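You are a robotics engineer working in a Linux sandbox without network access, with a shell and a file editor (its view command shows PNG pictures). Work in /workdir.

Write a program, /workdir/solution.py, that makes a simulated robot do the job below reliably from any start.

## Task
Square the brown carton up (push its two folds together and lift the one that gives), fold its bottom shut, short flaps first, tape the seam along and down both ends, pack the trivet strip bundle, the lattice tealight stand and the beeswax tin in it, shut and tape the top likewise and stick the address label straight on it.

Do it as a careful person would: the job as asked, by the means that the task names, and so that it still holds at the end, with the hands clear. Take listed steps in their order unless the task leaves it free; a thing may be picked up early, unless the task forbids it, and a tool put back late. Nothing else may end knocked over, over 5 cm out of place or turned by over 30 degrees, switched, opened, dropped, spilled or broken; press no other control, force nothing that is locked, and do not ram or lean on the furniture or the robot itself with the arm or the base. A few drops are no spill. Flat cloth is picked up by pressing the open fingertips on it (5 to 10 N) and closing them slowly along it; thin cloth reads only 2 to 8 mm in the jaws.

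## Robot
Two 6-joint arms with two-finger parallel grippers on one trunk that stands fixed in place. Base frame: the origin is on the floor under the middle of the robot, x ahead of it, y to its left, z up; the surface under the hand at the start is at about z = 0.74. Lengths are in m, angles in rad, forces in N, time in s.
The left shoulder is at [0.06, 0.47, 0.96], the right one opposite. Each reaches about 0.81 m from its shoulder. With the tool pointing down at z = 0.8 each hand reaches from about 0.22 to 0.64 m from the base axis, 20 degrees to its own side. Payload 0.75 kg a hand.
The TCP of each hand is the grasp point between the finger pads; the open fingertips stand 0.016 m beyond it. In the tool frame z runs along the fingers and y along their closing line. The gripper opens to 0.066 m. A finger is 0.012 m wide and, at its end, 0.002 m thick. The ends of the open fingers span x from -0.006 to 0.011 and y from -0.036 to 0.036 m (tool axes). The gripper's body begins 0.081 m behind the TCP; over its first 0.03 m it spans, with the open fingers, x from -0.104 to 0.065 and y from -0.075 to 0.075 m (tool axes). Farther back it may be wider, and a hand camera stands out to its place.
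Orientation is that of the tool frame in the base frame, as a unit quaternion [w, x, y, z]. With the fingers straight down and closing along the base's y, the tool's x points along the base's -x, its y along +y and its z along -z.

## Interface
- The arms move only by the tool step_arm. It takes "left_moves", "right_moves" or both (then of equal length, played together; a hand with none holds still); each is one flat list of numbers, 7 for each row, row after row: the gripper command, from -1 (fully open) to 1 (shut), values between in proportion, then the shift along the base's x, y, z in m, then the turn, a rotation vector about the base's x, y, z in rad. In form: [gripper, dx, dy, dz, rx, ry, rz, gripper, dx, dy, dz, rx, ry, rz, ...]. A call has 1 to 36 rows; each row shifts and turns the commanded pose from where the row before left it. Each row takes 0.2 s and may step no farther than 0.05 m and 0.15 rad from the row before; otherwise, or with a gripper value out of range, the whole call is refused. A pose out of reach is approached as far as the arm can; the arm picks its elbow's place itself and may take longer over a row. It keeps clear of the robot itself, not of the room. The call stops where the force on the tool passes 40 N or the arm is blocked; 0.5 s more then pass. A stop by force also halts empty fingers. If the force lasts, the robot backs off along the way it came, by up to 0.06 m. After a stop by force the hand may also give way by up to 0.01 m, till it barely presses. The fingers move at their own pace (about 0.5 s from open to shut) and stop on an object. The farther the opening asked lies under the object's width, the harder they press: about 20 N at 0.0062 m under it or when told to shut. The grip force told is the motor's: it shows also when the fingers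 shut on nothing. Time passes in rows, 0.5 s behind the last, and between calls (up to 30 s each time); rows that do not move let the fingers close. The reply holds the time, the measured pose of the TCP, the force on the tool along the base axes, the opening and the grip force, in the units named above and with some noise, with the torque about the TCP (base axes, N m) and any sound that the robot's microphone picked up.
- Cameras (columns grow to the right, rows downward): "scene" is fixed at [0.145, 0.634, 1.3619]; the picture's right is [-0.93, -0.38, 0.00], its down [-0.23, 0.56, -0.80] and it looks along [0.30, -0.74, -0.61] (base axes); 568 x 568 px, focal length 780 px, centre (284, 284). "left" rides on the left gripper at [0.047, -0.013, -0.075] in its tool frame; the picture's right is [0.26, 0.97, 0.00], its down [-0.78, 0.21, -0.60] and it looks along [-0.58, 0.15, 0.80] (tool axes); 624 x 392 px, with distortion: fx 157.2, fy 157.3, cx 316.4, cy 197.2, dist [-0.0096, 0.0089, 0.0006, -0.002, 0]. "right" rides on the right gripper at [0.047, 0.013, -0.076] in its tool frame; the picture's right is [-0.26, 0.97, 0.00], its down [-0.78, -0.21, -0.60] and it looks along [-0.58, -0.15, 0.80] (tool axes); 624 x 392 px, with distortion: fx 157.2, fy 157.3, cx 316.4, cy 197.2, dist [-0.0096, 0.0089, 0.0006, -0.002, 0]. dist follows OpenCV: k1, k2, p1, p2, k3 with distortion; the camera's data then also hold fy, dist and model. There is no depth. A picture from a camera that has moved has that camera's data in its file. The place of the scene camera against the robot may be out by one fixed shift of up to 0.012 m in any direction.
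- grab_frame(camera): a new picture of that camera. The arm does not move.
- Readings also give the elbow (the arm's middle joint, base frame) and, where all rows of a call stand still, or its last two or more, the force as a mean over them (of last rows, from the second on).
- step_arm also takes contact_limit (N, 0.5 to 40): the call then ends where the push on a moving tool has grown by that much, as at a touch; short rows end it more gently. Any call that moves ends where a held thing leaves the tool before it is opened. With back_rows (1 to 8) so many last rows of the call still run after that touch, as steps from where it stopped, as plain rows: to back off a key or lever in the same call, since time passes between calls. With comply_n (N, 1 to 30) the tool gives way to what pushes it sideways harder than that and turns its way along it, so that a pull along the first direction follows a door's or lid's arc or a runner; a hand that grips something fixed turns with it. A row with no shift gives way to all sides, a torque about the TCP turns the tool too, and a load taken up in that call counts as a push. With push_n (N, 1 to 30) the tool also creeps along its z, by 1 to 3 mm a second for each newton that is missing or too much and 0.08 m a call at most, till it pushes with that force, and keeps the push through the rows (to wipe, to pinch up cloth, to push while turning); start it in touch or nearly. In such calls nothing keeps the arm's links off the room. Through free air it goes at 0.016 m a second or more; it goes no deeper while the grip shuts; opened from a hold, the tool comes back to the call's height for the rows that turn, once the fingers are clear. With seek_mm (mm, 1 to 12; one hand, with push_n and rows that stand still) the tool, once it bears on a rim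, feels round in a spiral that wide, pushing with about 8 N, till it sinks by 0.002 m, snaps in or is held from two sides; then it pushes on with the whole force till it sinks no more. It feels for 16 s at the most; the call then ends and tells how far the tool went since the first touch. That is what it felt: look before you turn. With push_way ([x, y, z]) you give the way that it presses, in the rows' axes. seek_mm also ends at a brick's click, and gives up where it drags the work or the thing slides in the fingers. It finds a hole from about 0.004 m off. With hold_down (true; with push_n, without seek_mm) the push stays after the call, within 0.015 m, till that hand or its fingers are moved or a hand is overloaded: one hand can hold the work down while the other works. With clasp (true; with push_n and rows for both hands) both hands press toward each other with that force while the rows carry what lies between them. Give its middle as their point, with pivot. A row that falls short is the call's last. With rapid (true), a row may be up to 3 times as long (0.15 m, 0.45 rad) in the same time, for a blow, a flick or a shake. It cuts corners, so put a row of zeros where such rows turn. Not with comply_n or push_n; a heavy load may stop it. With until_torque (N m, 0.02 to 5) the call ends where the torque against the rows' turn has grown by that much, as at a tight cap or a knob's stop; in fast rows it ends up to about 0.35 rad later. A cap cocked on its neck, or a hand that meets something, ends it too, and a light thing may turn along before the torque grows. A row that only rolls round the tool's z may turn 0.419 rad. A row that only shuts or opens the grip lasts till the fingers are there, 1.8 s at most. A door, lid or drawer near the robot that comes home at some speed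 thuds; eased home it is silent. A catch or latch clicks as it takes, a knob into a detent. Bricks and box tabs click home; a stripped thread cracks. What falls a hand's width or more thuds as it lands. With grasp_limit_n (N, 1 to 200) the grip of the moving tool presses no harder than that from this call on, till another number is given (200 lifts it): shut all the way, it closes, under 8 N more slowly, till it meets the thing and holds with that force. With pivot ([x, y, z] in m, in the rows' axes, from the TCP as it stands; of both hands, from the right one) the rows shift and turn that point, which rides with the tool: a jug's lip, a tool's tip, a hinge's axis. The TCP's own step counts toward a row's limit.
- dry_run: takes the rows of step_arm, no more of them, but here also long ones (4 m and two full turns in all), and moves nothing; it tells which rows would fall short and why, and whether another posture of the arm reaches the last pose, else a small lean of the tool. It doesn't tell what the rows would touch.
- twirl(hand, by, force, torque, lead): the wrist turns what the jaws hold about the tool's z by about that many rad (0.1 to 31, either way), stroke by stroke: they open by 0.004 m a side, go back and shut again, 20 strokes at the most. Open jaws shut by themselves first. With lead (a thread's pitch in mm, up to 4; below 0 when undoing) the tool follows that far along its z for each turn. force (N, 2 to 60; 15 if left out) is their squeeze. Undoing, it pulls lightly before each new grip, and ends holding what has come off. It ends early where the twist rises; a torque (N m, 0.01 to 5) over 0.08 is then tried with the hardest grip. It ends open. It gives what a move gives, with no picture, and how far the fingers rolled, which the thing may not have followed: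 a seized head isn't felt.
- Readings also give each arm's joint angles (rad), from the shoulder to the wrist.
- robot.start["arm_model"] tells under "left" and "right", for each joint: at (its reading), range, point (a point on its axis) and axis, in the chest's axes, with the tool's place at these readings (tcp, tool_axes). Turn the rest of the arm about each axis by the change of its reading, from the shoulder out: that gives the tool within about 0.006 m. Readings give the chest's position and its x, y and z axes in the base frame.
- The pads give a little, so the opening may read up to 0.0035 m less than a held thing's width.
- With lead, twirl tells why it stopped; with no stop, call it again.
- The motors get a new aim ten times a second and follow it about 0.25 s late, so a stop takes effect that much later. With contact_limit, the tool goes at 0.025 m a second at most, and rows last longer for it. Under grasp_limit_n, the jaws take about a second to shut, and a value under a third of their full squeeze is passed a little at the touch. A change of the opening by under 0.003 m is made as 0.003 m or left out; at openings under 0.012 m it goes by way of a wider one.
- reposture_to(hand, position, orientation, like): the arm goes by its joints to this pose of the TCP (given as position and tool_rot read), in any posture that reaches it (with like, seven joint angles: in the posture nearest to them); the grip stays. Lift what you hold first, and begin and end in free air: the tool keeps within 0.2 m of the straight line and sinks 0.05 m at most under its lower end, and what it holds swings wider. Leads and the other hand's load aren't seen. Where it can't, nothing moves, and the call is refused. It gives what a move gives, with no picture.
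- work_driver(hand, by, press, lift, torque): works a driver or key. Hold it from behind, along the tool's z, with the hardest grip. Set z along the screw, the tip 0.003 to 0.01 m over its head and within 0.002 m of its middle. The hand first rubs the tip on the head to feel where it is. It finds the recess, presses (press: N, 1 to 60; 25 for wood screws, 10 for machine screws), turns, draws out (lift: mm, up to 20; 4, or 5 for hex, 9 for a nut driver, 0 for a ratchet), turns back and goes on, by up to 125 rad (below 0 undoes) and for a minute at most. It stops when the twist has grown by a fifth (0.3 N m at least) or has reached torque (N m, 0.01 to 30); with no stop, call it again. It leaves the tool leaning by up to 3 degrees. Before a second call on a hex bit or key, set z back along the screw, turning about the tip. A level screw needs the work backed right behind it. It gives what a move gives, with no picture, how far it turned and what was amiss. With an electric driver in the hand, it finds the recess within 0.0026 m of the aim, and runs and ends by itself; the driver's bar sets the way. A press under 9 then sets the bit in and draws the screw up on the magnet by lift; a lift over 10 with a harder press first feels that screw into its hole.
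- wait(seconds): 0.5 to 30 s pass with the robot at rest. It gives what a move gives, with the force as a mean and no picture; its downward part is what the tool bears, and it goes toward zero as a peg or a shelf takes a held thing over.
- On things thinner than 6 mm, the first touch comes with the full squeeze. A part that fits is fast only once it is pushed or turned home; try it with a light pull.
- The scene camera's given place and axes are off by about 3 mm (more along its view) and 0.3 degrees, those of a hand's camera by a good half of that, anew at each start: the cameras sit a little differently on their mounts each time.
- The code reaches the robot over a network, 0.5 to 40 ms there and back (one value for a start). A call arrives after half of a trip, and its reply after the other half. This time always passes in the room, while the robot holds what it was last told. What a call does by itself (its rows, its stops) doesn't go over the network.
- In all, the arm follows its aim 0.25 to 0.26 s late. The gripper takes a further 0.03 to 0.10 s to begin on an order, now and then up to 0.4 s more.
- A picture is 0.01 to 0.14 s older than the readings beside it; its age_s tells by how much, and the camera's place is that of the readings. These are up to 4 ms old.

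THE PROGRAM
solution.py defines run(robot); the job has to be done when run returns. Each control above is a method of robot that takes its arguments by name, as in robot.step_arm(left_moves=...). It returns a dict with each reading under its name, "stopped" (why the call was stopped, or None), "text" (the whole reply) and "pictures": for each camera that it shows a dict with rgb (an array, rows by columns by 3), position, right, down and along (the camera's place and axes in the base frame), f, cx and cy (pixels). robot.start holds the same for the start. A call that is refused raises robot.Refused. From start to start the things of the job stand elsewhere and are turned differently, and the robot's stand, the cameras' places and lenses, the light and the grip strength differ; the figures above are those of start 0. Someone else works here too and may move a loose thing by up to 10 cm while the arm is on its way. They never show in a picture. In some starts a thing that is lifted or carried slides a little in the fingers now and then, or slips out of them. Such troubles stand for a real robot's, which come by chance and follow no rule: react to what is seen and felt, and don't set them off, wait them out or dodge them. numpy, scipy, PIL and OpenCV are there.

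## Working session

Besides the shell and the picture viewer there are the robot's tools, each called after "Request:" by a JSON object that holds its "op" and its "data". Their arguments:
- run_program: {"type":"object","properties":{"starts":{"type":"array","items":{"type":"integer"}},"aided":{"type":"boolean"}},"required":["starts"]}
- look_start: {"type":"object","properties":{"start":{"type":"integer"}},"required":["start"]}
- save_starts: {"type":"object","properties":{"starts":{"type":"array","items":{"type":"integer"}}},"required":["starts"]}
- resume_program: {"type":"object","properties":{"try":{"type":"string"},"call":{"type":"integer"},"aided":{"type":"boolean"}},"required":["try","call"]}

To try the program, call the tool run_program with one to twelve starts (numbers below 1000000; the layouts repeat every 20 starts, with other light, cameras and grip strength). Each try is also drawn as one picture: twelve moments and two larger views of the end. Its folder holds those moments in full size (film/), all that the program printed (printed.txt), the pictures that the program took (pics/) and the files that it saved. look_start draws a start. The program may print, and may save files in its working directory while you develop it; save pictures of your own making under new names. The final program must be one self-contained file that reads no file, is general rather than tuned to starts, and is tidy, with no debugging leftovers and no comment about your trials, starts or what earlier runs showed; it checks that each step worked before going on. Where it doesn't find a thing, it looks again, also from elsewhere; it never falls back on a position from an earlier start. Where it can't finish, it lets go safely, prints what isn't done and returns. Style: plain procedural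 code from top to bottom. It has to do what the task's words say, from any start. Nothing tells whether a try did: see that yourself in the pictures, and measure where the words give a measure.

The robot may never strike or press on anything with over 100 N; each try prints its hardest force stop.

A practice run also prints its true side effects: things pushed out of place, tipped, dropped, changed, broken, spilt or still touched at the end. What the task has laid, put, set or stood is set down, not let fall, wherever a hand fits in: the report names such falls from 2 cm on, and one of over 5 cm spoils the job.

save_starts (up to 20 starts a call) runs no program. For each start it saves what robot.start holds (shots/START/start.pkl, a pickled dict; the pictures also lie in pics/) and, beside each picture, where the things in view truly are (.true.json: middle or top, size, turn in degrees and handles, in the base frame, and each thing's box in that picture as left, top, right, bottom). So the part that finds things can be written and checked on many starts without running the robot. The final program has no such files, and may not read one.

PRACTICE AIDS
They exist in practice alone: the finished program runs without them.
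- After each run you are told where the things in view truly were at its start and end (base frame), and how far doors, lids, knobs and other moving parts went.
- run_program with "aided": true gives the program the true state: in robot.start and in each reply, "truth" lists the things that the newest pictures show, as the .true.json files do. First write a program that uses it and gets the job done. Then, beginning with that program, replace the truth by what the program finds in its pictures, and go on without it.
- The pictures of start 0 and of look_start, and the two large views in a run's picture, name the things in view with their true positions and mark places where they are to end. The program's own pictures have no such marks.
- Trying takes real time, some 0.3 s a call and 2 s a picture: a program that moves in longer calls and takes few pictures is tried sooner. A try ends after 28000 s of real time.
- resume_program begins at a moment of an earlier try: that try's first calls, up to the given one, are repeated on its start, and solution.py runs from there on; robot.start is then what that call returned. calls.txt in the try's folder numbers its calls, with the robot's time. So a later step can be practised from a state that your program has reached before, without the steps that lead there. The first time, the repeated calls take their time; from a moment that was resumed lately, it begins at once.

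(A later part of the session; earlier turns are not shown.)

```bash
cd /workdir/dev/src; cat a_geometry.py b_arm.py
```

```text
"""Erects a carton, tapes its bottom, packs three goods, tapes its top and labels it.

The program first calibrates both arms and all cameras on the flat carton. From then on it
fits a model of the carton to the edges in its pictures before and after every step.
Lengths are in m, forces in N, joint angles in rad and all other angles in degrees.
"""
import contextlib
import itertools

import cv2
import numpy as np
from scipy.ndimage import maximum_filter1d
from scipy.spatial.transform import Rotation

X, Y, Z = np.eye(3)
NIL = np.zeros(3)
TABLE = 0.74


# ---------------------------------------------------------------- geometry

def vec(*values):
    return np.array(values, float)


def unit(v):
    return v / np.linalg.norm(v)


def level(v):
    return v * vec(1, 1, 0)


def cos(angle):
    return np.cos(np.radians(angle))


def sin(angle):
    return np.sin(np.radians(angle))


def wrap(angle, period=360):
    return (angle + period / 2) % period - period / 2


def heading(v):
    return np.degrees(np.arctan2(v[1], v[0]))


def compass(angle):
    return vec(cos(angle), sin(angle), 0)


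def rotation(vector):
    return cv2.Rodrigues(np.asarray(vector, float))[0]


def about(axis, angle):
    return rotation(np.radians(angle) * axis)


def turn_between(a, b):
    """The rotation vector, in rad, that takes the axes a to the axes b."""
    return Rotation.from_matrix(b @ a.T).as_rotvec()


def frame(z, x):
    """Axes with the given z whose x lies as near to the given x as it can."""
    z = unit(z)
    y = unit(np.cross(z, x))
    return np.column_stack([np.cross(y, z), y, z])


def blend(a, b, t):
    """The pose that lies the share t of the way from pose a to pose b."""
    return a[0] + t * (b[0] - a[0]), rotation(t * turn_between(a[1], b[1])) @ a[1]


def shares(n):
    return np.linspace(0, 1, max(int(np.ceil(n)), 1) + 1)[1:]


# ---------------------------------------------------------------- arm model

HANDS = ("left", "right")
SIDE = {"left": 1, "right": -1}
OTHER = {"left": "right", "right": "left"}
SHOULDER = {"left": vec(0.06, 0.47, 0.96), "right": vec(0.06, -0.47, 0.96)}
JOINT_SIGN = {"left": vec(-1, 1, 1, -1, 1, -1), "right": vec(1, 1, 1, 1, 1, 1)}
LINKS = ((Z, NIL), (Y, vec(0.0595, 0, 0.3)), (Y, 0.2 * Z), (Z, 0.1 * Z), (Y, 0.1 * Z), (Z, 0.1 * Z))
LOWEST = vec(-3.0, -1.78, 0.07, -2.98, -1.78, -2.95)
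HIGHEST = vec(3.0, 1.19, 3.07, 2.98, 2.15, 2.95)
STIFFNESS = vec(80, 160, 160, 50, 80, 20)
FRICTION = vec(0.006, 0.0095, 0.008, 0.004, 0.003, 0.005)
SAG = vec(0, -0.016, -0.008, 0, 0, 0)
HOME = {"left": vec(-0.7, -0.1, 1.75), "right": vec(-0.1, -0.2, 1.85)}
OPEN = 0.066
TIP = 0.016


def chain(hand, q):
    """The tool's pose at the joint angles q, and a point and the axis of each joint."""
    p, R = SHOULDER[hand], np.eye(3)
    points, axes = [], []
    for angle, (axis, link) in zip(q, LINKS):
        points.append(p)
        axes.append(R @ axis)
        R = R @ rotation(angle * axis)
        p = p + R @ link
    return p, R, np.array(points), np.array(axes)


def forward(hand, q):
    return chain(hand, q)[:2]


def jacobian(hand, q):
    p, _, points, axes = chain(hand, q)
    return np.cross(axes, p - points).T


def postures(hand, p, R):
    """The joint angles that reach a pose, one set for each way of bending the wrist."""
    wrist = p - 0.2 * R[:, 2] - SHOULDER[hand]
    upper, offset = np.hypot(0.0595, 0.3), np.arctan2(0.0595, 0.3)
    bend = (wrist @ wrist - upper ** 2 - 0.09) / (0.6 * upper)
    if abs(bend) > 0.95:
        return []
    bend = np.arccos(bend)
    q1 = np.arctan2(wrist[1], wrist[0])
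    q2 = np.arccos(unit(wrist)[2]) - np.arctan2(0.3 * np.sin(bend), upper + 0.3 * np.cos(bend))
    M = (rotation(q1 * Z) @ rotation((q2 + bend) * Y)).T @ R
    return [vec(q1, q2 - offset, bend + offset, np.arctan2(s * M[1, 2], s * M[0, 2]),
                s * np.arccos(np.clip(M[2, 2], -1, 1)), np.arctan2(s * M[2, 1], -s * M[2, 0]))
            for s in (1, -1)]


def inverse(hand, p, R, near):
    """The joint angles for a pose that carry on from the posture near, or None."""
    found = [q for q in postures(hand, p, R) if q[4] * near[4] >= 0]
    return near + wrap(found[0] - near, 2 * np.pi) if found else None


def drawn_to_reach(hand, p, R):
    """A pose, brought nearer to the shoulder if the arm is too short for it."""
    wrist = p - 0.2 * R[:, 2] - SHOULDER[hand]
    return p - max(np.linalg.norm(wrist) - 0.597, 0) * unit(wrist), R


def leeway(hand, poses, q):
    """How far the joints stay from their limits along the poses, from the posture q on."""
    least = np.inf
    for p, R, *_ in poses:
        q = inverse(hand, p, R, q)
        if q is None:
            return -np.inf
        least = min(least, *(q - LOWEST), *(HIGHEST - q), abs(q[4]) - 0.1)
    return least


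def best_posture(hand, poses):
    """The posture at the first pose that serves best for all of them, with its merit."""
    rated = [(min(leeway(hand, poses, q), 0.3) + 0.02 * np.sign(q[4]), q)
             for q in postures(hand, *poses[0][:2])]
    return max(rated, key=lambda r: r[0], default=(-np.inf, None))


def tip_at(point, R):
    """The pose that puts the ends of the fingers at a point."""
    return point - TIP * R[:, 2], R


def touching(point, inward, side, lean):
    """The pose that sets the open fingertips on a face, with the camera toward one side.

    A positive lean takes the wrist toward that side too.
    """
    R = frame(cos(lean) * inward - sin(lean) * side, side)
    return point - R @ vec(np.clip(0.0025 + 0.001 * lean, -0.006, 0.011), 0, TIP), R


# ---------------------------------------------------------------- moving
# An aim is (position, axes, opening, push); what is left out or None stays as it is, except
# that the push goes back to zero. Aims are true poses: the joints' zero errors, sag and
# friction are made up for, and a push is made by commanding the soft joints past the aim.

LINK = {}
ARM = {}
GUN = {}


def call(name, **arguments):
    try:
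        reply = getattr(LINK["robot"], name)(**arguments)
    except LINK["robot"].Refused as refusal:
        raise RuntimeError(f"the robot refused a call ({refusal})") from refusal
    if "left_position" in reply:
        LINK["reading"] = reply
    return reply


def read_pose(hand):
    w, x, y, z = LINK["reading"][hand + "_tool_rot"]
    return vec(*LINK["reading"][hand + "_position"]), Rotation.from_quat([x, y, z, w]).as_matrix()


def read_joints(hand):
    q = np.delete(LINK["reading"][hand + "_joint angles"], 2) * JOINT_SIGN[hand]
    J = jacobian(hand, q)
    error = read_pose(hand)[0] - forward(hand, q)[0]
    return q + J.T @ np.linalg.solve(J @ J.T + 1e-3 * np.eye(3), error)


def joints(hand):
    return read_joints(hand) + BELIEF["x"][ZERO[hand]]


def pose(hand):
    return forward(hand, joints(hand))


def fingertips(hand):
    p, R = pose(hand)
    return p + TIP * R[:, 2]


def lag(hand):
    """How far the hand is from its aim."""
    return pose(hand)[0] - ARM[hand]["p"]


def opening(hand):
    return LINK["reading"][hand + "_finger_gap"]


def allowed(hand, q):
    zero = BELIEF["x"][ZERO[hand]]
    return np.clip(q, LOWEST + zero, HIGHEST + zero)


def adopt(hand):
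    """Takes the place where the hand has come to rest as its aim."""
    p, R = pose(hand)
    ARM[hand].update(p=p, R=R, q=joints(hand), push=NIL, way=np.zeros(6), sent=read_pose(hand))


def send(commands, **options):
    """Plays lists of commanded (position, axes, opening), cut into rows that are allowed."""
    rows = {hand: [] for hand in commands}
    for step in zip(*commands.values()):
        ends = [(ARM[hand]["sent"], end) for hand, end in zip(commands, step)]
        count = max(max(np.linalg.norm(b[0] - a[0]) / 0.049,
                        np.linalg.norm(turn_between(a[1], b[1])) / 0.148) for a, b in ends)
        count = len(shares(count))
        for hand, (a, b) in zip(commands, ends):
            row = [1 - 2 * b[2] / OPEN, *(b[0] - a[0]) / count, *turn_between(a[1], b[1]) / count]
            rows[hand] += [row] * count
            ARM[hand]["sent"] = b[:2]
    for first in range(0, len(rows[hand]), 36):
        moves = {h + "_moves": np.ravel(r[first:first + 36]).tolist() for h, r in rows.items()}
        reply = call("step_arm", **moves, **options)
        if reply["stopped"] or "out of reach" in reply["text"] or "would meet" in reply["text"]:
            for hand in commands:
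                adopt(hand)
            raise RuntimeError(f"a move was cut short ({reply['stopped'] or 'no room'})")
    return reply


def command(hand):
    """The pose to command so that the hand truly gets to its aim and pushes as wanted."""
    arm = ARM[hand]
    q = arm["q"] - BELIEF["x"][ZERO[hand]] + arm["bias"] + FRICTION * arm["way"]
    q = q + jacobian(hand, arm["q"]).T @ arm["push"] / STIFFNESS
    return *forward(hand, np.clip(q, LOWEST - 0.025, HIGHEST + 0.025)), arm["gap"]


def follow(paths, free=True, **options):
    """Plays lists of (joint angles, opening, push). In free air the arms' sag is learnt."""
    count = max(map(len, paths.values()))
    before = {hand: joints(hand) for hand in paths}
    commands = {hand: [] for hand in paths}
    for hand, path in paths.items():
        arm = ARM[hand]
        for q, gap, push in path + path[-1:] * (count - len(path)):
            arm.update(way=np.clip(arm["way"] + (q - arm["q"]) / 0.002, -1, 1), q=q, gap=gap, push=push)
            commands[hand].append(command(hand))
        arm["p"], arm["R"] = forward(hand, q)
    reply = send(commands, **options)
    for hand in paths:
        arm, q = ARM[hand], joints(hand)
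        if free and not arm["push"].any():
            moved = np.abs(q - before[hand]) > 0.004
            arm["bias"] = arm["bias"] + 0.5 * np.clip(arm["q"] - q, -0.02, 0.02) * moved
    return reply


def complete(hand, aim):
    arm = ARM[hand]
    given = itertools.zip_longest(aim, (arm["p"], arm["R"], arm["gap"], NIL))
    return tuple(usual if value is None else value for value, usual in given)


def play(paths, **options):
    """Moves the hands through lists of aims, one row for each; one just out of reach is approached."""
    steps = {hand: [] for hand in paths}
    for hand, aims in paths.items():
        q = ARM[hand]["q"]
        for p, R, gap, push in (complete(hand, aim) for aim in aims):
            near = drawn_to_reach(hand, p, R)
            q = inverse(hand, *near, q)
            if q is None or np.abs(allowed(hand, q) - q).max() > 0.15 or np.linalg.norm(near[0] - p) > 0.03:
                raise RuntimeError(f"the {hand} hand cannot reach {p.round(2)}")
            steps[hand].append((allowed(hand, q), gap, push))
    return follow(steps, **options)


def go(aims, step=0.03, still=0, **options):
    """Moves the hands in straight lines, by at most step a row, then rests for some rows."""
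    ends = {hand: (complete(hand, (None, None, None, ARM[hand]["push"])), complete(hand, aim))
            for hand, aim in aims.items()}
    count = max(max(np.linalg.norm(b[0] - a[0]) / step, np.linalg.norm(b[3] - a[3]) / 5,
                    np.linalg.norm(turn_between(a[1], b[1])) / 0.12) for a, b in ends.values())
    times = [*shares(count)] + [1] * still
    return play({hand: [(*blend(a, b, t), b[2], a[3] + t * (b[3] - a[3])) for t in times]
                 for hand, (a, b) in ends.items()}, **options)


def shift(offsets, **options):
    return go({hand: (ARM[hand]["p"] + offset,) for hand, offset in offsets.items()}, **options)


def both(aim, *arguments, **named):
    return {hand: aim(hand, *arguments, **named) for hand in HANDS}


def settle(*hands, within=0.001, weights=1):
    """Takes out what is left of the hands' errors in free air."""
    for _ in range(3):
        commands = {}
        for hand in hands:
            arm = ARM[hand]
            error = (arm["p"] - pose(hand)[0]) * weights
            if np.abs(error).max() > within:
                J = jacobian(hand, arm["q"])[:, :3]
                change = np.r_[J.T @ np.linalg.solve(J @ J.T + 1e-3 * np.eye(3), error), NIL]
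                change *= np.abs(change) > 0.001
                way = np.where(change, np.sign(change), arm["way"])
                arm.update(bias=arm["bias"] + change - 0.15 * FRICTION * (way - arm["way"]), way=way)
                commands[hand] = [command(hand)]
        if not commands:
            return
        send(commands)


def spring(hand):
    """The stiffness of the hand at its aim, in N/m."""
    J = jacobian(hand, ARM[hand]["q"])
    return np.linalg.inv(J / STIFFNESS @ J.T)


def reposture(hand, q):
    """Sends a hand in free air to a posture close by, which also renews its commanded pose."""
    arm = ARM[hand]
    arm.update(q=q, push=NIL, way=np.zeros(6))
    arm["p"], arm["R"] = forward(hand, q)
    arm["sent"] = p, R = command(hand)[:2]
    call("reposture_to", hand=hand, position=p.tolist(),
         orientation=np.roll(Rotation.from_matrix(R).as_quat(), 1).tolist(),
         like=np.insert(q * JOINT_SIGN[hand], 2, 0).tolist())


def swing(goals, gaps=None, pace=0.14):
    """Moves the arms by their joints through lists of postures."""
    paths = {}
    for hand, stops in goals.items():
        gap = (gaps or {}).get(hand, ARM[hand]["gap"])
        paths[hand] = [(a + t * (b - a), gap, NIL) for a, b in zip([ARM[hand]["q"]] + stops, stops)
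                       for t in shares(np.abs((b - a) * vec(1.5, 1.5, 1.5, 1, 1, 1)).max() / pace)]
    follow(paths)


def at_home(hand, q):
    return np.r_[HOME[hand], q[3:]]


def travel(goals, gaps=None, pace=0.14):
    """Takes the arms to new postures by way of their high places, where the wrists turn."""
    stops = {hand: [at_home(hand, ARM[hand]["q"])] for hand in goals}
    for hand, q in goals.items():
        if q[4] * ARM[hand]["q"][4] < 0:
            straight = at_home(hand, (q + ARM[hand]["q"]) / 2)
            straight[4] = -0.2 * np.sign(q[4])
            swing({hand: stops[hand] + [straight]}, pace=pace)
            reposture(hand, straight * vec(1, 1, 1, 1, -1, 1))
            stops[hand] = []
    swing({hand: stops[hand] + [at_home(hand, q), q] for hand, q in goals.items()}, gaps, pace)


def reach(plans, **options):
    """Travels to the first aim of each hand's plan, in a posture that suits the whole plan."""
    goals = {}
    for hand, aims in plans.items():
        merit, q = best_posture(hand, [drawn_to_reach(hand, *aim[:2]) for aim in aims])
        if merit < -0.12:
            raise RuntimeError(f"the {hand} hand cannot work at {aims[0][0].round(2)}")
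        goals[hand] = allowed(hand, q)
    travel(goals, {hand: complete(hand, aims[0])[2] for hand, aims in plans.items()}, **options)


def go_home(*hands):
    swing({hand: [at_home(hand, ARM[hand]["q"])] for hand in hands})


def stand_back(hand):
    """Swings a hand aside, to leave the middle of the table to the other one."""
    home = at_home(hand, ARM[hand]["q"])
    if abs(ARM[hand]["q"][0]) > 0.05:
        swing({hand: [home, np.r_[0, home[1:]]]})
```

```bash
cd /workdir/dev/src; cat c_vision.py
```

```text
# ---------------------------------------------------------------- pictures

def ramp(values, low, high):
    return np.clip((values - low) / (high - low), 0, 1)


def colours(rgb):
    """Brightness and warmth, and how well each pixel fits each class of colour."""
    smooth = cv2.GaussianBlur(rgb.astype("f4"), (0, 0), 0.7) + 12
    light = np.log(smooth)
    tints = light[..., :2] - light[..., 1:]
    grey = np.vstack([tints[np.abs(tints).sum(-1) < 0.22][::16], np.zeros((1, 2), "f4")])
    red, yellow = np.moveaxis(tints - np.median(grey, 0), -1, 0)
    warmth = smooth[..., 0] - smooth[..., 2]
    card = np.maximum(ramp(red + yellow, 0.15, 0.27), ramp(smooth[..., 0], 255, 262) * ramp(warmth, 25, 40))
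    return {"light": smooth[..., 1], "warmth": warmth, "card": card,
            "red": ramp(red, 0.42, 0.55), "yellow": ramp(yellow - red, 0.15, 0.25),
            "wood": card * ramp(red - yellow, -0.08, -0.03) * ramp(red, 0.55, 0.42),
            "white": ramp(light[..., 1], 4.95, 5.25) * (1 - card)}


def take(name):
    """A new picture, with what is needed to work out where its camera truly was."""
    shot = call("grab_frame", camera=name)["pictures"][name]
    picture = {"name": name, "rgb": shot["rgb"], **colours(shot["rgb"]), "place": vec(*shot["position"]),
               "axes": np.column_stack([shot["right"], shot["down"], shot["along"]]),
               "focal": vec(shot["f"], shot.get("fy", shot["f"])), "centre": vec(shot["cx"], shot["cy"]),
               "lens": shot.get("dist", np.zeros(5)),
               "joints": {hand: read_joints(hand) for hand in HANDS},
               "parts": {hand: ARM[hand]["load"] + hand_boxes(opening(hand)) for hand in HANDS}}
    return {**picture, "clear": unhidden(picture)}


def unhidden(picture):
    """Which pixels of a picture the robot does not cover."""
    height, width = picture["card"].shape
    pixels = np.stack(np.meshgrid(np.arange(2, width, 4), np.arange(2, height, 4)), -1)
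    rays = np.dstack([(pixels - picture["centre"]) / picture["focal"], np.ones(pixels.shape[:2])])
    covered = hidden(2 * rays.reshape(-1, 3), seen_from(robot_boxes(picture), *camera_pose(picture)))
    clear = cv2.resize(1.0 - covered.reshape(rays.shape[:2]), (width - 4, height - 4))
    return np.pad(clear, 2).astype("f4")


def camera_pose(picture, x=None):
    """Where the camera was, by the calibration x."""
    x = BELIEF["x"] if x is None else x
    name, p, R = picture["name"], picture["place"], picture["axes"]
    mount = x[MOUNT[name]]
    p, R = p + R @ mount[:3], R @ rotation(mount[3:])
    if name == "scene":
        return p, R
    read_p, read_R = forward(name, picture["joints"][name])
    true_p, true_R = forward(name, picture["joints"][name] + x[ZERO[name]])
    return true_p + true_R @ read_R.T @ (p - read_p), true_R @ read_R.T @ R


def project(picture, points):
    """The pixels of points that are given in the camera's axes."""
    x, y = (np.clip(points[..., i] / np.maximum(points[..., 2], 1e-3), -3, 3) for i in (0, 1))
    k1, k2, p1, p2, k3 = picture["lens"]
    r2 = x * x + y * y
    k = 1 + r2 * (k1 + r2 * (k2 + r2 * k3))
    bent = [x * k + 2 * p1 * x * y + p2 * (r2 + 2 * x * x), y * k + p1 * (r2 + 2 * y * y) + 2 * p2 * x * y]
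    return np.stack(bent, -1) * picture["focal"] + picture["centre"]


def in_frame(picture, points):
    pixels = project(picture, points)
    size = vec(*picture["rgb"].shape[1::-1])
    return (points[..., 2] > 0.03) & (pixels > 2).all(-1) & (pixels < size - 3).all(-1)


def lookup(image, pixels):
    flat = pixels.reshape(len(pixels), -1, 2).astype("f4")
    values = cv2.remap(image, flat, None, cv2.INTER_LINEAR, borderMode=cv2.BORDER_REPLICATE)
    return values.reshape(pixels.shape[:-1] + image.shape[2:])


# Things are modelled as boxes: (middles, axes, half sizes), one row for each box.

def as_boxes(boxes):
    return tuple(np.array(column) for column in zip(*boxes))


def seen_from(boxes, p, R):
    return (boxes[0] - p) @ R, R.T @ boxes[1], boxes[2]


def hidden(points, boxes):
    """Which of the points, in the camera's axes, lie behind one of the boxes."""
    middles, axes, halves = boxes
    origin = -np.einsum("kij,ki->kj", axes, middles)[:, None]
    rays = points @ axes + 1e-12
    halves = np.maximum(halves - 0.0004, 1e-5)[:, None]
    a, b = (-halves - origin) / rays, (halves - origin) / rays
    enter, leave = np.minimum(a, b).max(-1), np.maximum(a, b).min(-1)
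    return ((enter < leave) & (enter < 0.999) & (leave > 0)).any(0)


DECK = vec(0, 0, 0.815), np.eye(3), vec(0.175, 0.6, 0.02)
FINGER = ((0.004, 0.012, 0.010, 0.0035), (-0.021, 0.013, 0.017, 0.007), (-0.046, 0.012, 0.023, 0.0095),
          (-0.07, 0.012, 0.025, 0.012))
BODY = [(vec(0, 0, -0.098), vec(0.022, 0.075, 0.017)), (vec(0.045, 0, -0.1), vec(0.02, 0.035, 0.022)),
        (vec(-0.05, 0, -0.135), vec(0.054, 0.035, 0.03)), (vec(0, 0, -0.165), vec(0.04, 0.04, 0.05))]


def hand_boxes(gap):
    """The fingers and the body of a gripper, in its tool's axes."""
    fingers = [(vec(0.002, s * (gap / 2 + thickness - 0.001), z), vec(width, thickness, length))
               for s in (1, -1) for z, length, width, thickness in FINGER]
    return [(middle, np.eye(3), half) for middle, half in fingers + BODY]


def moved(boxes, p, R):
    return [(p + R @ middle, R @ axes, half) for middle, axes, half in boxes]


def robot_boxes(picture):
    """The parts of the robot that may hide something in a picture."""
    boxes = [DECK]
    for hand in HANDS:
        p, R, points, _ = chain(hand, picture["joints"][hand] + BELIEF["x"][ZERO[hand]])
        parts = picture["parts"][hand]
        boxes += moved(parts[:-len(BODY)] if hand == picture["name"] else parts, p, R)
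        for a, b in ((points[1], points[2]), (points[2], points[4])):
            half = vec(0.04, 0.045, np.linalg.norm(b - a) / 2 + 0.02)
            boxes.append(((a + b) / 2, frame(b - a, Z + 0.01 * X), half))
    return as_boxes(boxes)


def edge_points(halves, spacing):
    """Points along the boxes' edges: their box, their place in it and the edge's direction."""
    rows = [(k, np.insert(vec(*signs), axis, t) * half, np.eye(3)[axis])
            for k, half in enumerate(halves) for axis in range(3)
            for signs in itertools.product((-1, 1), repeat=2)
            for count in [int(2 * half[axis] / spacing)]
            for t in (np.arange(count) + 0.5) / max(count, 1) * 2 - 1]
    return tuple(np.array(column) for column in zip(*rows))


def placed(edges, boxes, chosen=slice(None), along=0):
    box, place, direction = (column[chosen] for column in edges)
    return boxes[0][box] + np.einsum("nij,nj->ni", boxes[1][box], place + along * direction)


def edge_profiles(picture, colour, boxes, points, across, reach):
    """For each point of a model's edges: how much like that edge the pixels across it look."""
    pixels, along = project(picture, points), across[:, ::-1] * vec(1, -1)
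    steps = np.arange(-reach, reach + 1.0)
    grid = (pixels[:, None, None] + steps[:, None, None] * across[:, None, None]
            + vec(-2, 0, 2)[:, None] * along[:, None, None])
    strips = lookup(np.dstack([picture["light"], 1.5 * picture["warmth"], colour]), grid)
    strips[..., :2] /= strips[..., :1].mean((1, 2), keepdims=True)
    mean = strips.mean(2)
    slope = np.linalg.norm(np.gradient(mean[..., :2], axis=1), axis=-1)
    slant = np.linalg.norm(strips[:, :, 2, :2] - strips[:, :, 0, :2], axis=-1) / 4
    strength = np.maximum(slope - 1.5 * slant - 0.008, 0)
    peaks = (slope == maximum_filter1d(slope, 3, axis=1)) * strength / (strength + 0.04)
    aside = np.c_[2.5 * across / picture["focal"], np.zeros(len(points))] * points[:, 2:]
    outline = hidden(9 * (points + aside), boxes) * 1.0 - hidden(9 * (points - aside), boxes)
    padded = np.pad(mean[..., 2], ((0, 0), (3, 3)), "edge")
    ahead, behind = padded[:, 6:], padded[:, :-6]
    inside = np.where(outline[:, None] > 0, ahead, behind)
    right_colours = np.where(outline[:, None] == 0, 0.6 * np.maximum(ahead, behind),
                             0.25 * inside + 0.75 * np.maximum(outline[:, None] * (ahead - behind), 0))
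    return peaks * right_colours, slope, outline != 0


def search(profiles, weights, J, start, spread):
    """Samples ever closer round the step of the parameters that puts most points on edges."""
    reach, rows = profiles.shape[1] // 2, np.arange(len(J))
    step = np.zeros(len(start))
    for _ in range(4):
        blur = max(0.9, 0.35 * np.sqrt(np.median(np.einsum("ni,ij,nj->n", J, spread, J))))
        soft = np.max([np.roll(profiles, k, 1) * np.exp(-k * k / (2 * blur * blur))
                       for k in range(-int(2 * blur), int(2 * blur) + 1)], axis=0)
        soft[:, [0, -1]] = 0
        tries = np.vstack([step, CHANCE.multivariate_normal(step, spread, 600)])
        places = np.clip(np.rint(tries @ J.T + reach), 0, 2 * reach).astype(int)
        merit = soft[rows, places] @ weights - 0.003 * weights.sum() * ((start + tries) ** 2).sum(1)
        best = tries[np.argsort(-merit)[:30]]
        step, spread = best.mean(0), 0.25 * spread + 0.75 * np.cov(best.T)
    return step, spread


def refine(profiles, slope, weights, J, start):
    """Least squares on the nearest edges: the step, its information and each point's support."""
    reach, rows = profiles.shape[1] // 2, np.arange(len(J))
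    steps, step = np.arange(-reach, reach + 1.0), np.zeros(len(start))
    for _ in range(3):
        near = profiles * np.exp(-(steps - (J @ step)[:, None]) ** 2 / 3.4)
        k = np.clip(near.argmax(1), 1, 2 * reach - 1)
        support = near[rows, k]
        low, mid, high = (slope[rows, k + j] for j in (-1, 0, 1))
        found = steps[k] + np.clip(0.5 * (low - high) / np.minimum(low + high - 2 * mid, -1e-6), -0.5, 0.5)
        weighted = 0.25 * J.T * support * weights
        step = np.linalg.solve(weighted @ J + np.eye(len(step)), weighted @ found - start)
    return step, weighted @ J, support


def in_sight(picture, edges, boxes, robot):
    """The edge points that can be seen: their numbers and places, the way across them and their weights."""
    points = placed(edges, boxes)
    chosen = np.flatnonzero(in_frame(picture, points))
    chosen = chosen[~hidden(points[chosen], boxes)]
    chosen = chosen[~hidden(points[chosen], robot)]
    along = project(picture, placed(edges, boxes, chosen, 0.002)) - project(picture, points[chosen])
    length = np.linalg.norm(along, axis=1) + 1e-9
    return chosen, points[chosen], along[:, ::-1] * vec(-1, 1) / length[:, None], np.minimum(2 * length, 1)


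def fit_edges(picture, colour, edges, model, covariance):
    """Fits model(y), boxes in the camera's axes, to a picture; y is near 0 by the covariance.

    Gives y, its information, a score, the visible outline and the share of it that was found.
    """
    root = np.linalg.cholesky(covariance)
    w, spread = np.zeros(len(root)), np.eye(len(root))
    robot = seen_from(robot_boxes(picture), *camera_pose(picture))
    for turn in range(7):
        boxes = model(root @ w)
        chosen, points, across, weights = in_sight(picture, edges, boxes, robot)
        if len(chosen) < 10:
            return {"y": 0 * w, "information": 0 * spread, "score": 0, "share": 0, "outline": 3}
        pixels = project(picture, points)
        J = np.array([((project(picture, placed(edges, model(root @ (w + 0.01 * e)), chosen)) - pixels)
                       * across).sum(1) / 0.01 for e in np.eye(len(w))]).T
        reach = int(np.clip(2.5 * np.percentile(np.einsum("ni,ij,nj->n", J, spread, J), 80) ** 0.5, 6, 60))
        profiles, slope, outline = edge_profiles(picture, colour, boxes, points, across, reach)
        if turn < 4:
            step, spread = search(profiles, weights, J, w, spread)
            spread = (4 if turn < 3 else 0) * spread + 1e-4 * np.eye(len(w))
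        else:
            step, information, support = refine(profiles, slope, weights, J, w)
        w = w + step
    back, length = np.linalg.inv(root), weights @ outline + 3
    return {"y": root @ w, "information": back.T @ information @ back, "score": support @ weights,
            "share": ((support > 0.1) * weights) @ outline / length, "outline": length}


CHANCE = np.random.default_rng(0)


# ---------------------------------------------------------------- the carton's model
# Its x runs along the long walls and its z toward the top flaps. The walls are numbered
# round it, 0 and 2 being the long ones; flaps 0 to 3 are their top flaps and 4 to 7 their
# bottom flaps. A flap's angle is 0 in line with its wall and 90 when shut, and the corner
# angle between walls 0 and 3 is 2 when the carton lies flat and 90 when it is square.

LENGTH, WIDTH, CARD, FLAP = 0.21, 0.14, 0.0035, 0.07
HINGE = (0.0505, 0.047) * 2
END, FLANK, LID = LENGTH / 2 + CARD, WIDTH / 2 + CARD, HINGE[0] + CARD / 2
PANELS = 0.5 * np.array([(LENGTH, 2 * HINGE[0], CARD), (WIDTH, 2 * HINGE[1], CARD)] * 2
                        + [(LENGTH - 2 * CARD, FLAP, CARD), (WIDTH - 2 * CARD, FLAP, CARD)] * 4)
CARTON_EDGES = edge_points(PANELS, 0.008)

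# One belief holds the joints' zero errors, the cameras' mounts and the carton's state.
ZERO = {"left": slice(0, 6), "right": slice(6, 12)}
MOUNT = {"left": slice(12, 18), "right": slice(18, 24), "scene": slice(24, 30)}
PLACE, TURN, CORNER, FLAPS, CARTON = slice(30, 33), slice(33, 36), 36, slice(37, 45), slice(30, 45)
RIG_SPREAD = vec(*[0.035, 0.01, 0.012, 0.07, 0.035, 0.06] * 2, *([0.0018] * 3 + [0.003] * 3) * 2,
                 *[0.012] * 3, *[0.006] * 3)
BELIEF = {}


def folds(corner):
    """The four folds between the walls, in the carton's axes."""
    short, long = WIDTH * compass(-corner), LENGTH * X
    return np.array([-long - short, long - short, long + short, short - long]) / 2


def carton(x=None):
    """The carton's middle, axes, corner angle and flap angles."""
    x = BELIEF["x"] if x is None else x
    return x[PLACE].copy(), rotation(x[TURN]) @ BELIEF["axes"], x[CORNER], x[FLAPS].copy()


def carton_boxes(p, R, corner, flaps):
    middles, axes = np.zeros((12, 3)), np.zeros((12, 3, 3))
    ends = folds(corner)
    for wall in range(4):
        a, b = ends[wall], ends[(wall + 1) % 4]
        along = unit(b - a)
        out = vec(-along[1], along[0], 0)
        middles[wall], axes[wall] = (a + b + CARD * out) / 2, (along, Z, out)
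        for flap, up in ((wall, Z), (wall + 4, -Z)):
            c, s = cos(flaps[flap]), sin(flaps[flap])
            middles[flap + 4] = middles[wall] + HINGE[wall] * up + FLAP / 2 * (c * up - s * out)
            axes[flap + 4] = along, c * up - s * out, c * out + s * up
    return middles @ R.T + p, R @ axes.transpose(0, 2, 1), PANELS


def expect(p=None, R=None, corner=None, flaps=None):
    """Sets what the carton should be like after a step; flaps maps numbers to angles."""
    x = BELIEF["x"]
    now = carton()
    BELIEF["axes"], x[TURN] = now[1] if R is None else R, 0
    x[PLACE], x[CORNER] = now[0] if p is None else p, now[2] if corner is None else corner
    for flap, angle in (flaps or {}).items():
        x[FLAPS][flap] = angle


def doubt(slide=0.004, yaw=1.5, corner=0.0, flaps=None, rise=0.0005, tilt=0.2):
    """Widens the belief by how far the carton may have got from what is expected."""
    angles = [(flaps or {}).get(flap, 0.2) for flap in range(8)]
    if carton()[3][4] > 80:
        corner, angles[4:] = 0, [0.1] * 4
    spread = vec(slide, slide, rise, *np.radians([tilt, tilt, yaw]), corner, *angles)
    BELIEF["P"][CARTON, CARTON] += np.diag(spread ** 2)


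def observe(picture):
    """Improves the belief by the carton's edges in a picture, if they fit; gives the fit."""
    def relative(x):
        eye, axes = camera_pose(picture, x)
        p, R, corner, flaps = carton(x)
        return (p - eye) @ axes, axes.T @ R, np.r_[corner, flaps]

    def change(x):
        p, R, shape = relative(x)
        return np.r_[p - start[0], turn_between(start[1], R), shape - start[2]]

    def model(y):
        shape = start[2] + y[6:]
        return carton_boxes(start[0] + y[:3], rotation(y[3:6]) @ start[1], shape[0], shape[1:])

    x, P = BELIEF["x"], BELIEF["P"]
    start = relative(x)
    H = np.array([change(x + 1e-4 * e) / 1e-4 for e in np.eye(len(x))]).T
    C = H @ P @ H.T + np.diag(vec(*[0.0007] * 3, *[0.003] * 3, 0.1, *[0.4] * 8) ** 2)
    fit = max((fit_edges(picture, picture["card"], CARTON_EDGES, model, C) for _ in range(2)),
              key=lambda f: f["score"])
    if fit["share"] < 0.5 or fit["score"] < 12:
        return {**fit, "score": 0}
    gain = P @ H.T @ np.linalg.inv(C)
    left = np.linalg.inv(np.linalg.inv(C) + fit["information"])
    BELIEF.update(x=x + gain @ fit["y"], P=P - gain @ (C - left) @ gain.T)
    return fit


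def explain(pictures, guesses=((NIL, 0),)):
    """Tries shifts and turns of the carton, each with the pictures in both orders, and keeps the best.

    Gives the share of the carton's outline that the pictures then show, and a score.
    """
    start, outcomes = dict(BELIEF), []
    for (offset, turn), order in itertools.product(guesses, (pictures, pictures[::-1])[:len(pictures)]):
        BELIEF.update(start, x=start["x"].copy())
        expect(carton()[0] + offset, about(Z, turn) @ carton()[1])
        fits = [observe(picture) for picture in order]
        share = np.average([fit["share"] for fit in fits], weights=[fit["outline"] for fit in fits])
        score = sum(fit["score"] for fit in fits)
        outcomes.append((share * (score > 0), score, dict(BELIEF)))
    share, score, belief = max(outcomes, key=lambda outcome: outcome[0] ** 2 * outcome[1])
    BELIEF.update(belief)
    return share, score


def brown_places(pictures):
    """The shifts and turns of the carton by which most of it falls on brown pixels."""
    p = carton()[0]
    points = placed(CARTON_EDGES, carton_boxes(*carton()))[::4] - p
    offsets, turns = patch(NIL, 0.121, 0.121, 0.01).reshape(-1, 3), range(-48, 49, 8)
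    merits = np.zeros((len(turns), len(offsets)))
    for picture in pictures:
        eye, axes = camera_pose(picture)
        worth = picture["clear"] * (3 * cv2.dilate(picture["card"], np.ones((5, 5))) - 2)
        for k, turn in enumerate(turns):
            rays = (p + offsets[:, None] + points @ about(Z, turn).T - eye) @ axes
            merits[k] += (lookup(worth, project(picture, rays)) * in_frame(picture, rays)).mean(1)
    guesses = []
    for _ in range(4):
        k, best = np.unravel_index(merits.argmax(), merits.shape)
        guesses.append((offsets[best], turns[k]))
        merits[max(k - 1, 0):k + 2, np.linalg.norm(offsets - offsets[best], axis=1) < 0.025] = -np.inf
    return guesses


def upper_flaps():
    """The numbers of the flaps on top, the long ones first; none while the carton lies."""
    up = carton()[1][2, 2]
    return [flap + 4 * (up < 0) for flap in (0, 2, 1, 3) if abs(up) > 0.8]


def flap_angle(flap, pictures):
    """The angle at which the edges of a flap fit the pictures best."""
    p, R, corner, flaps = carton()
    box, place, direction = edge_points(PANELS[flap + 4][None], 0.005)
    edges = [column[place[:, 1] > 0.01 - FLAP / 2] for column in (box + flap + 4, place, direction)]
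    angles = np.r_[flaps[flap], -60:111:2]
    merits = 6.0 * np.exp(-((angles - flaps[flap]) / 15) ** 2)
    for picture in pictures:
        eye = camera_pose(picture)
        robot = seen_from(robot_boxes(picture), *eye)
        for k, angle in enumerate(angles):
            flaps[flap] = angle
            boxes = seen_from(carton_boxes(p, R, corner, flaps), *eye)
            chosen, points, across, weights = in_sight(picture, edges, boxes, robot)
            if len(chosen):
                profiles = edge_profiles(picture, picture["card"], boxes, points, across, 4)[0]
                merits[k] += ((profiles * np.exp(-np.arange(-4, 5) ** 2 / 5)).max(1) - 0.07) @ weights
    return angles[merits.argmax()]
```

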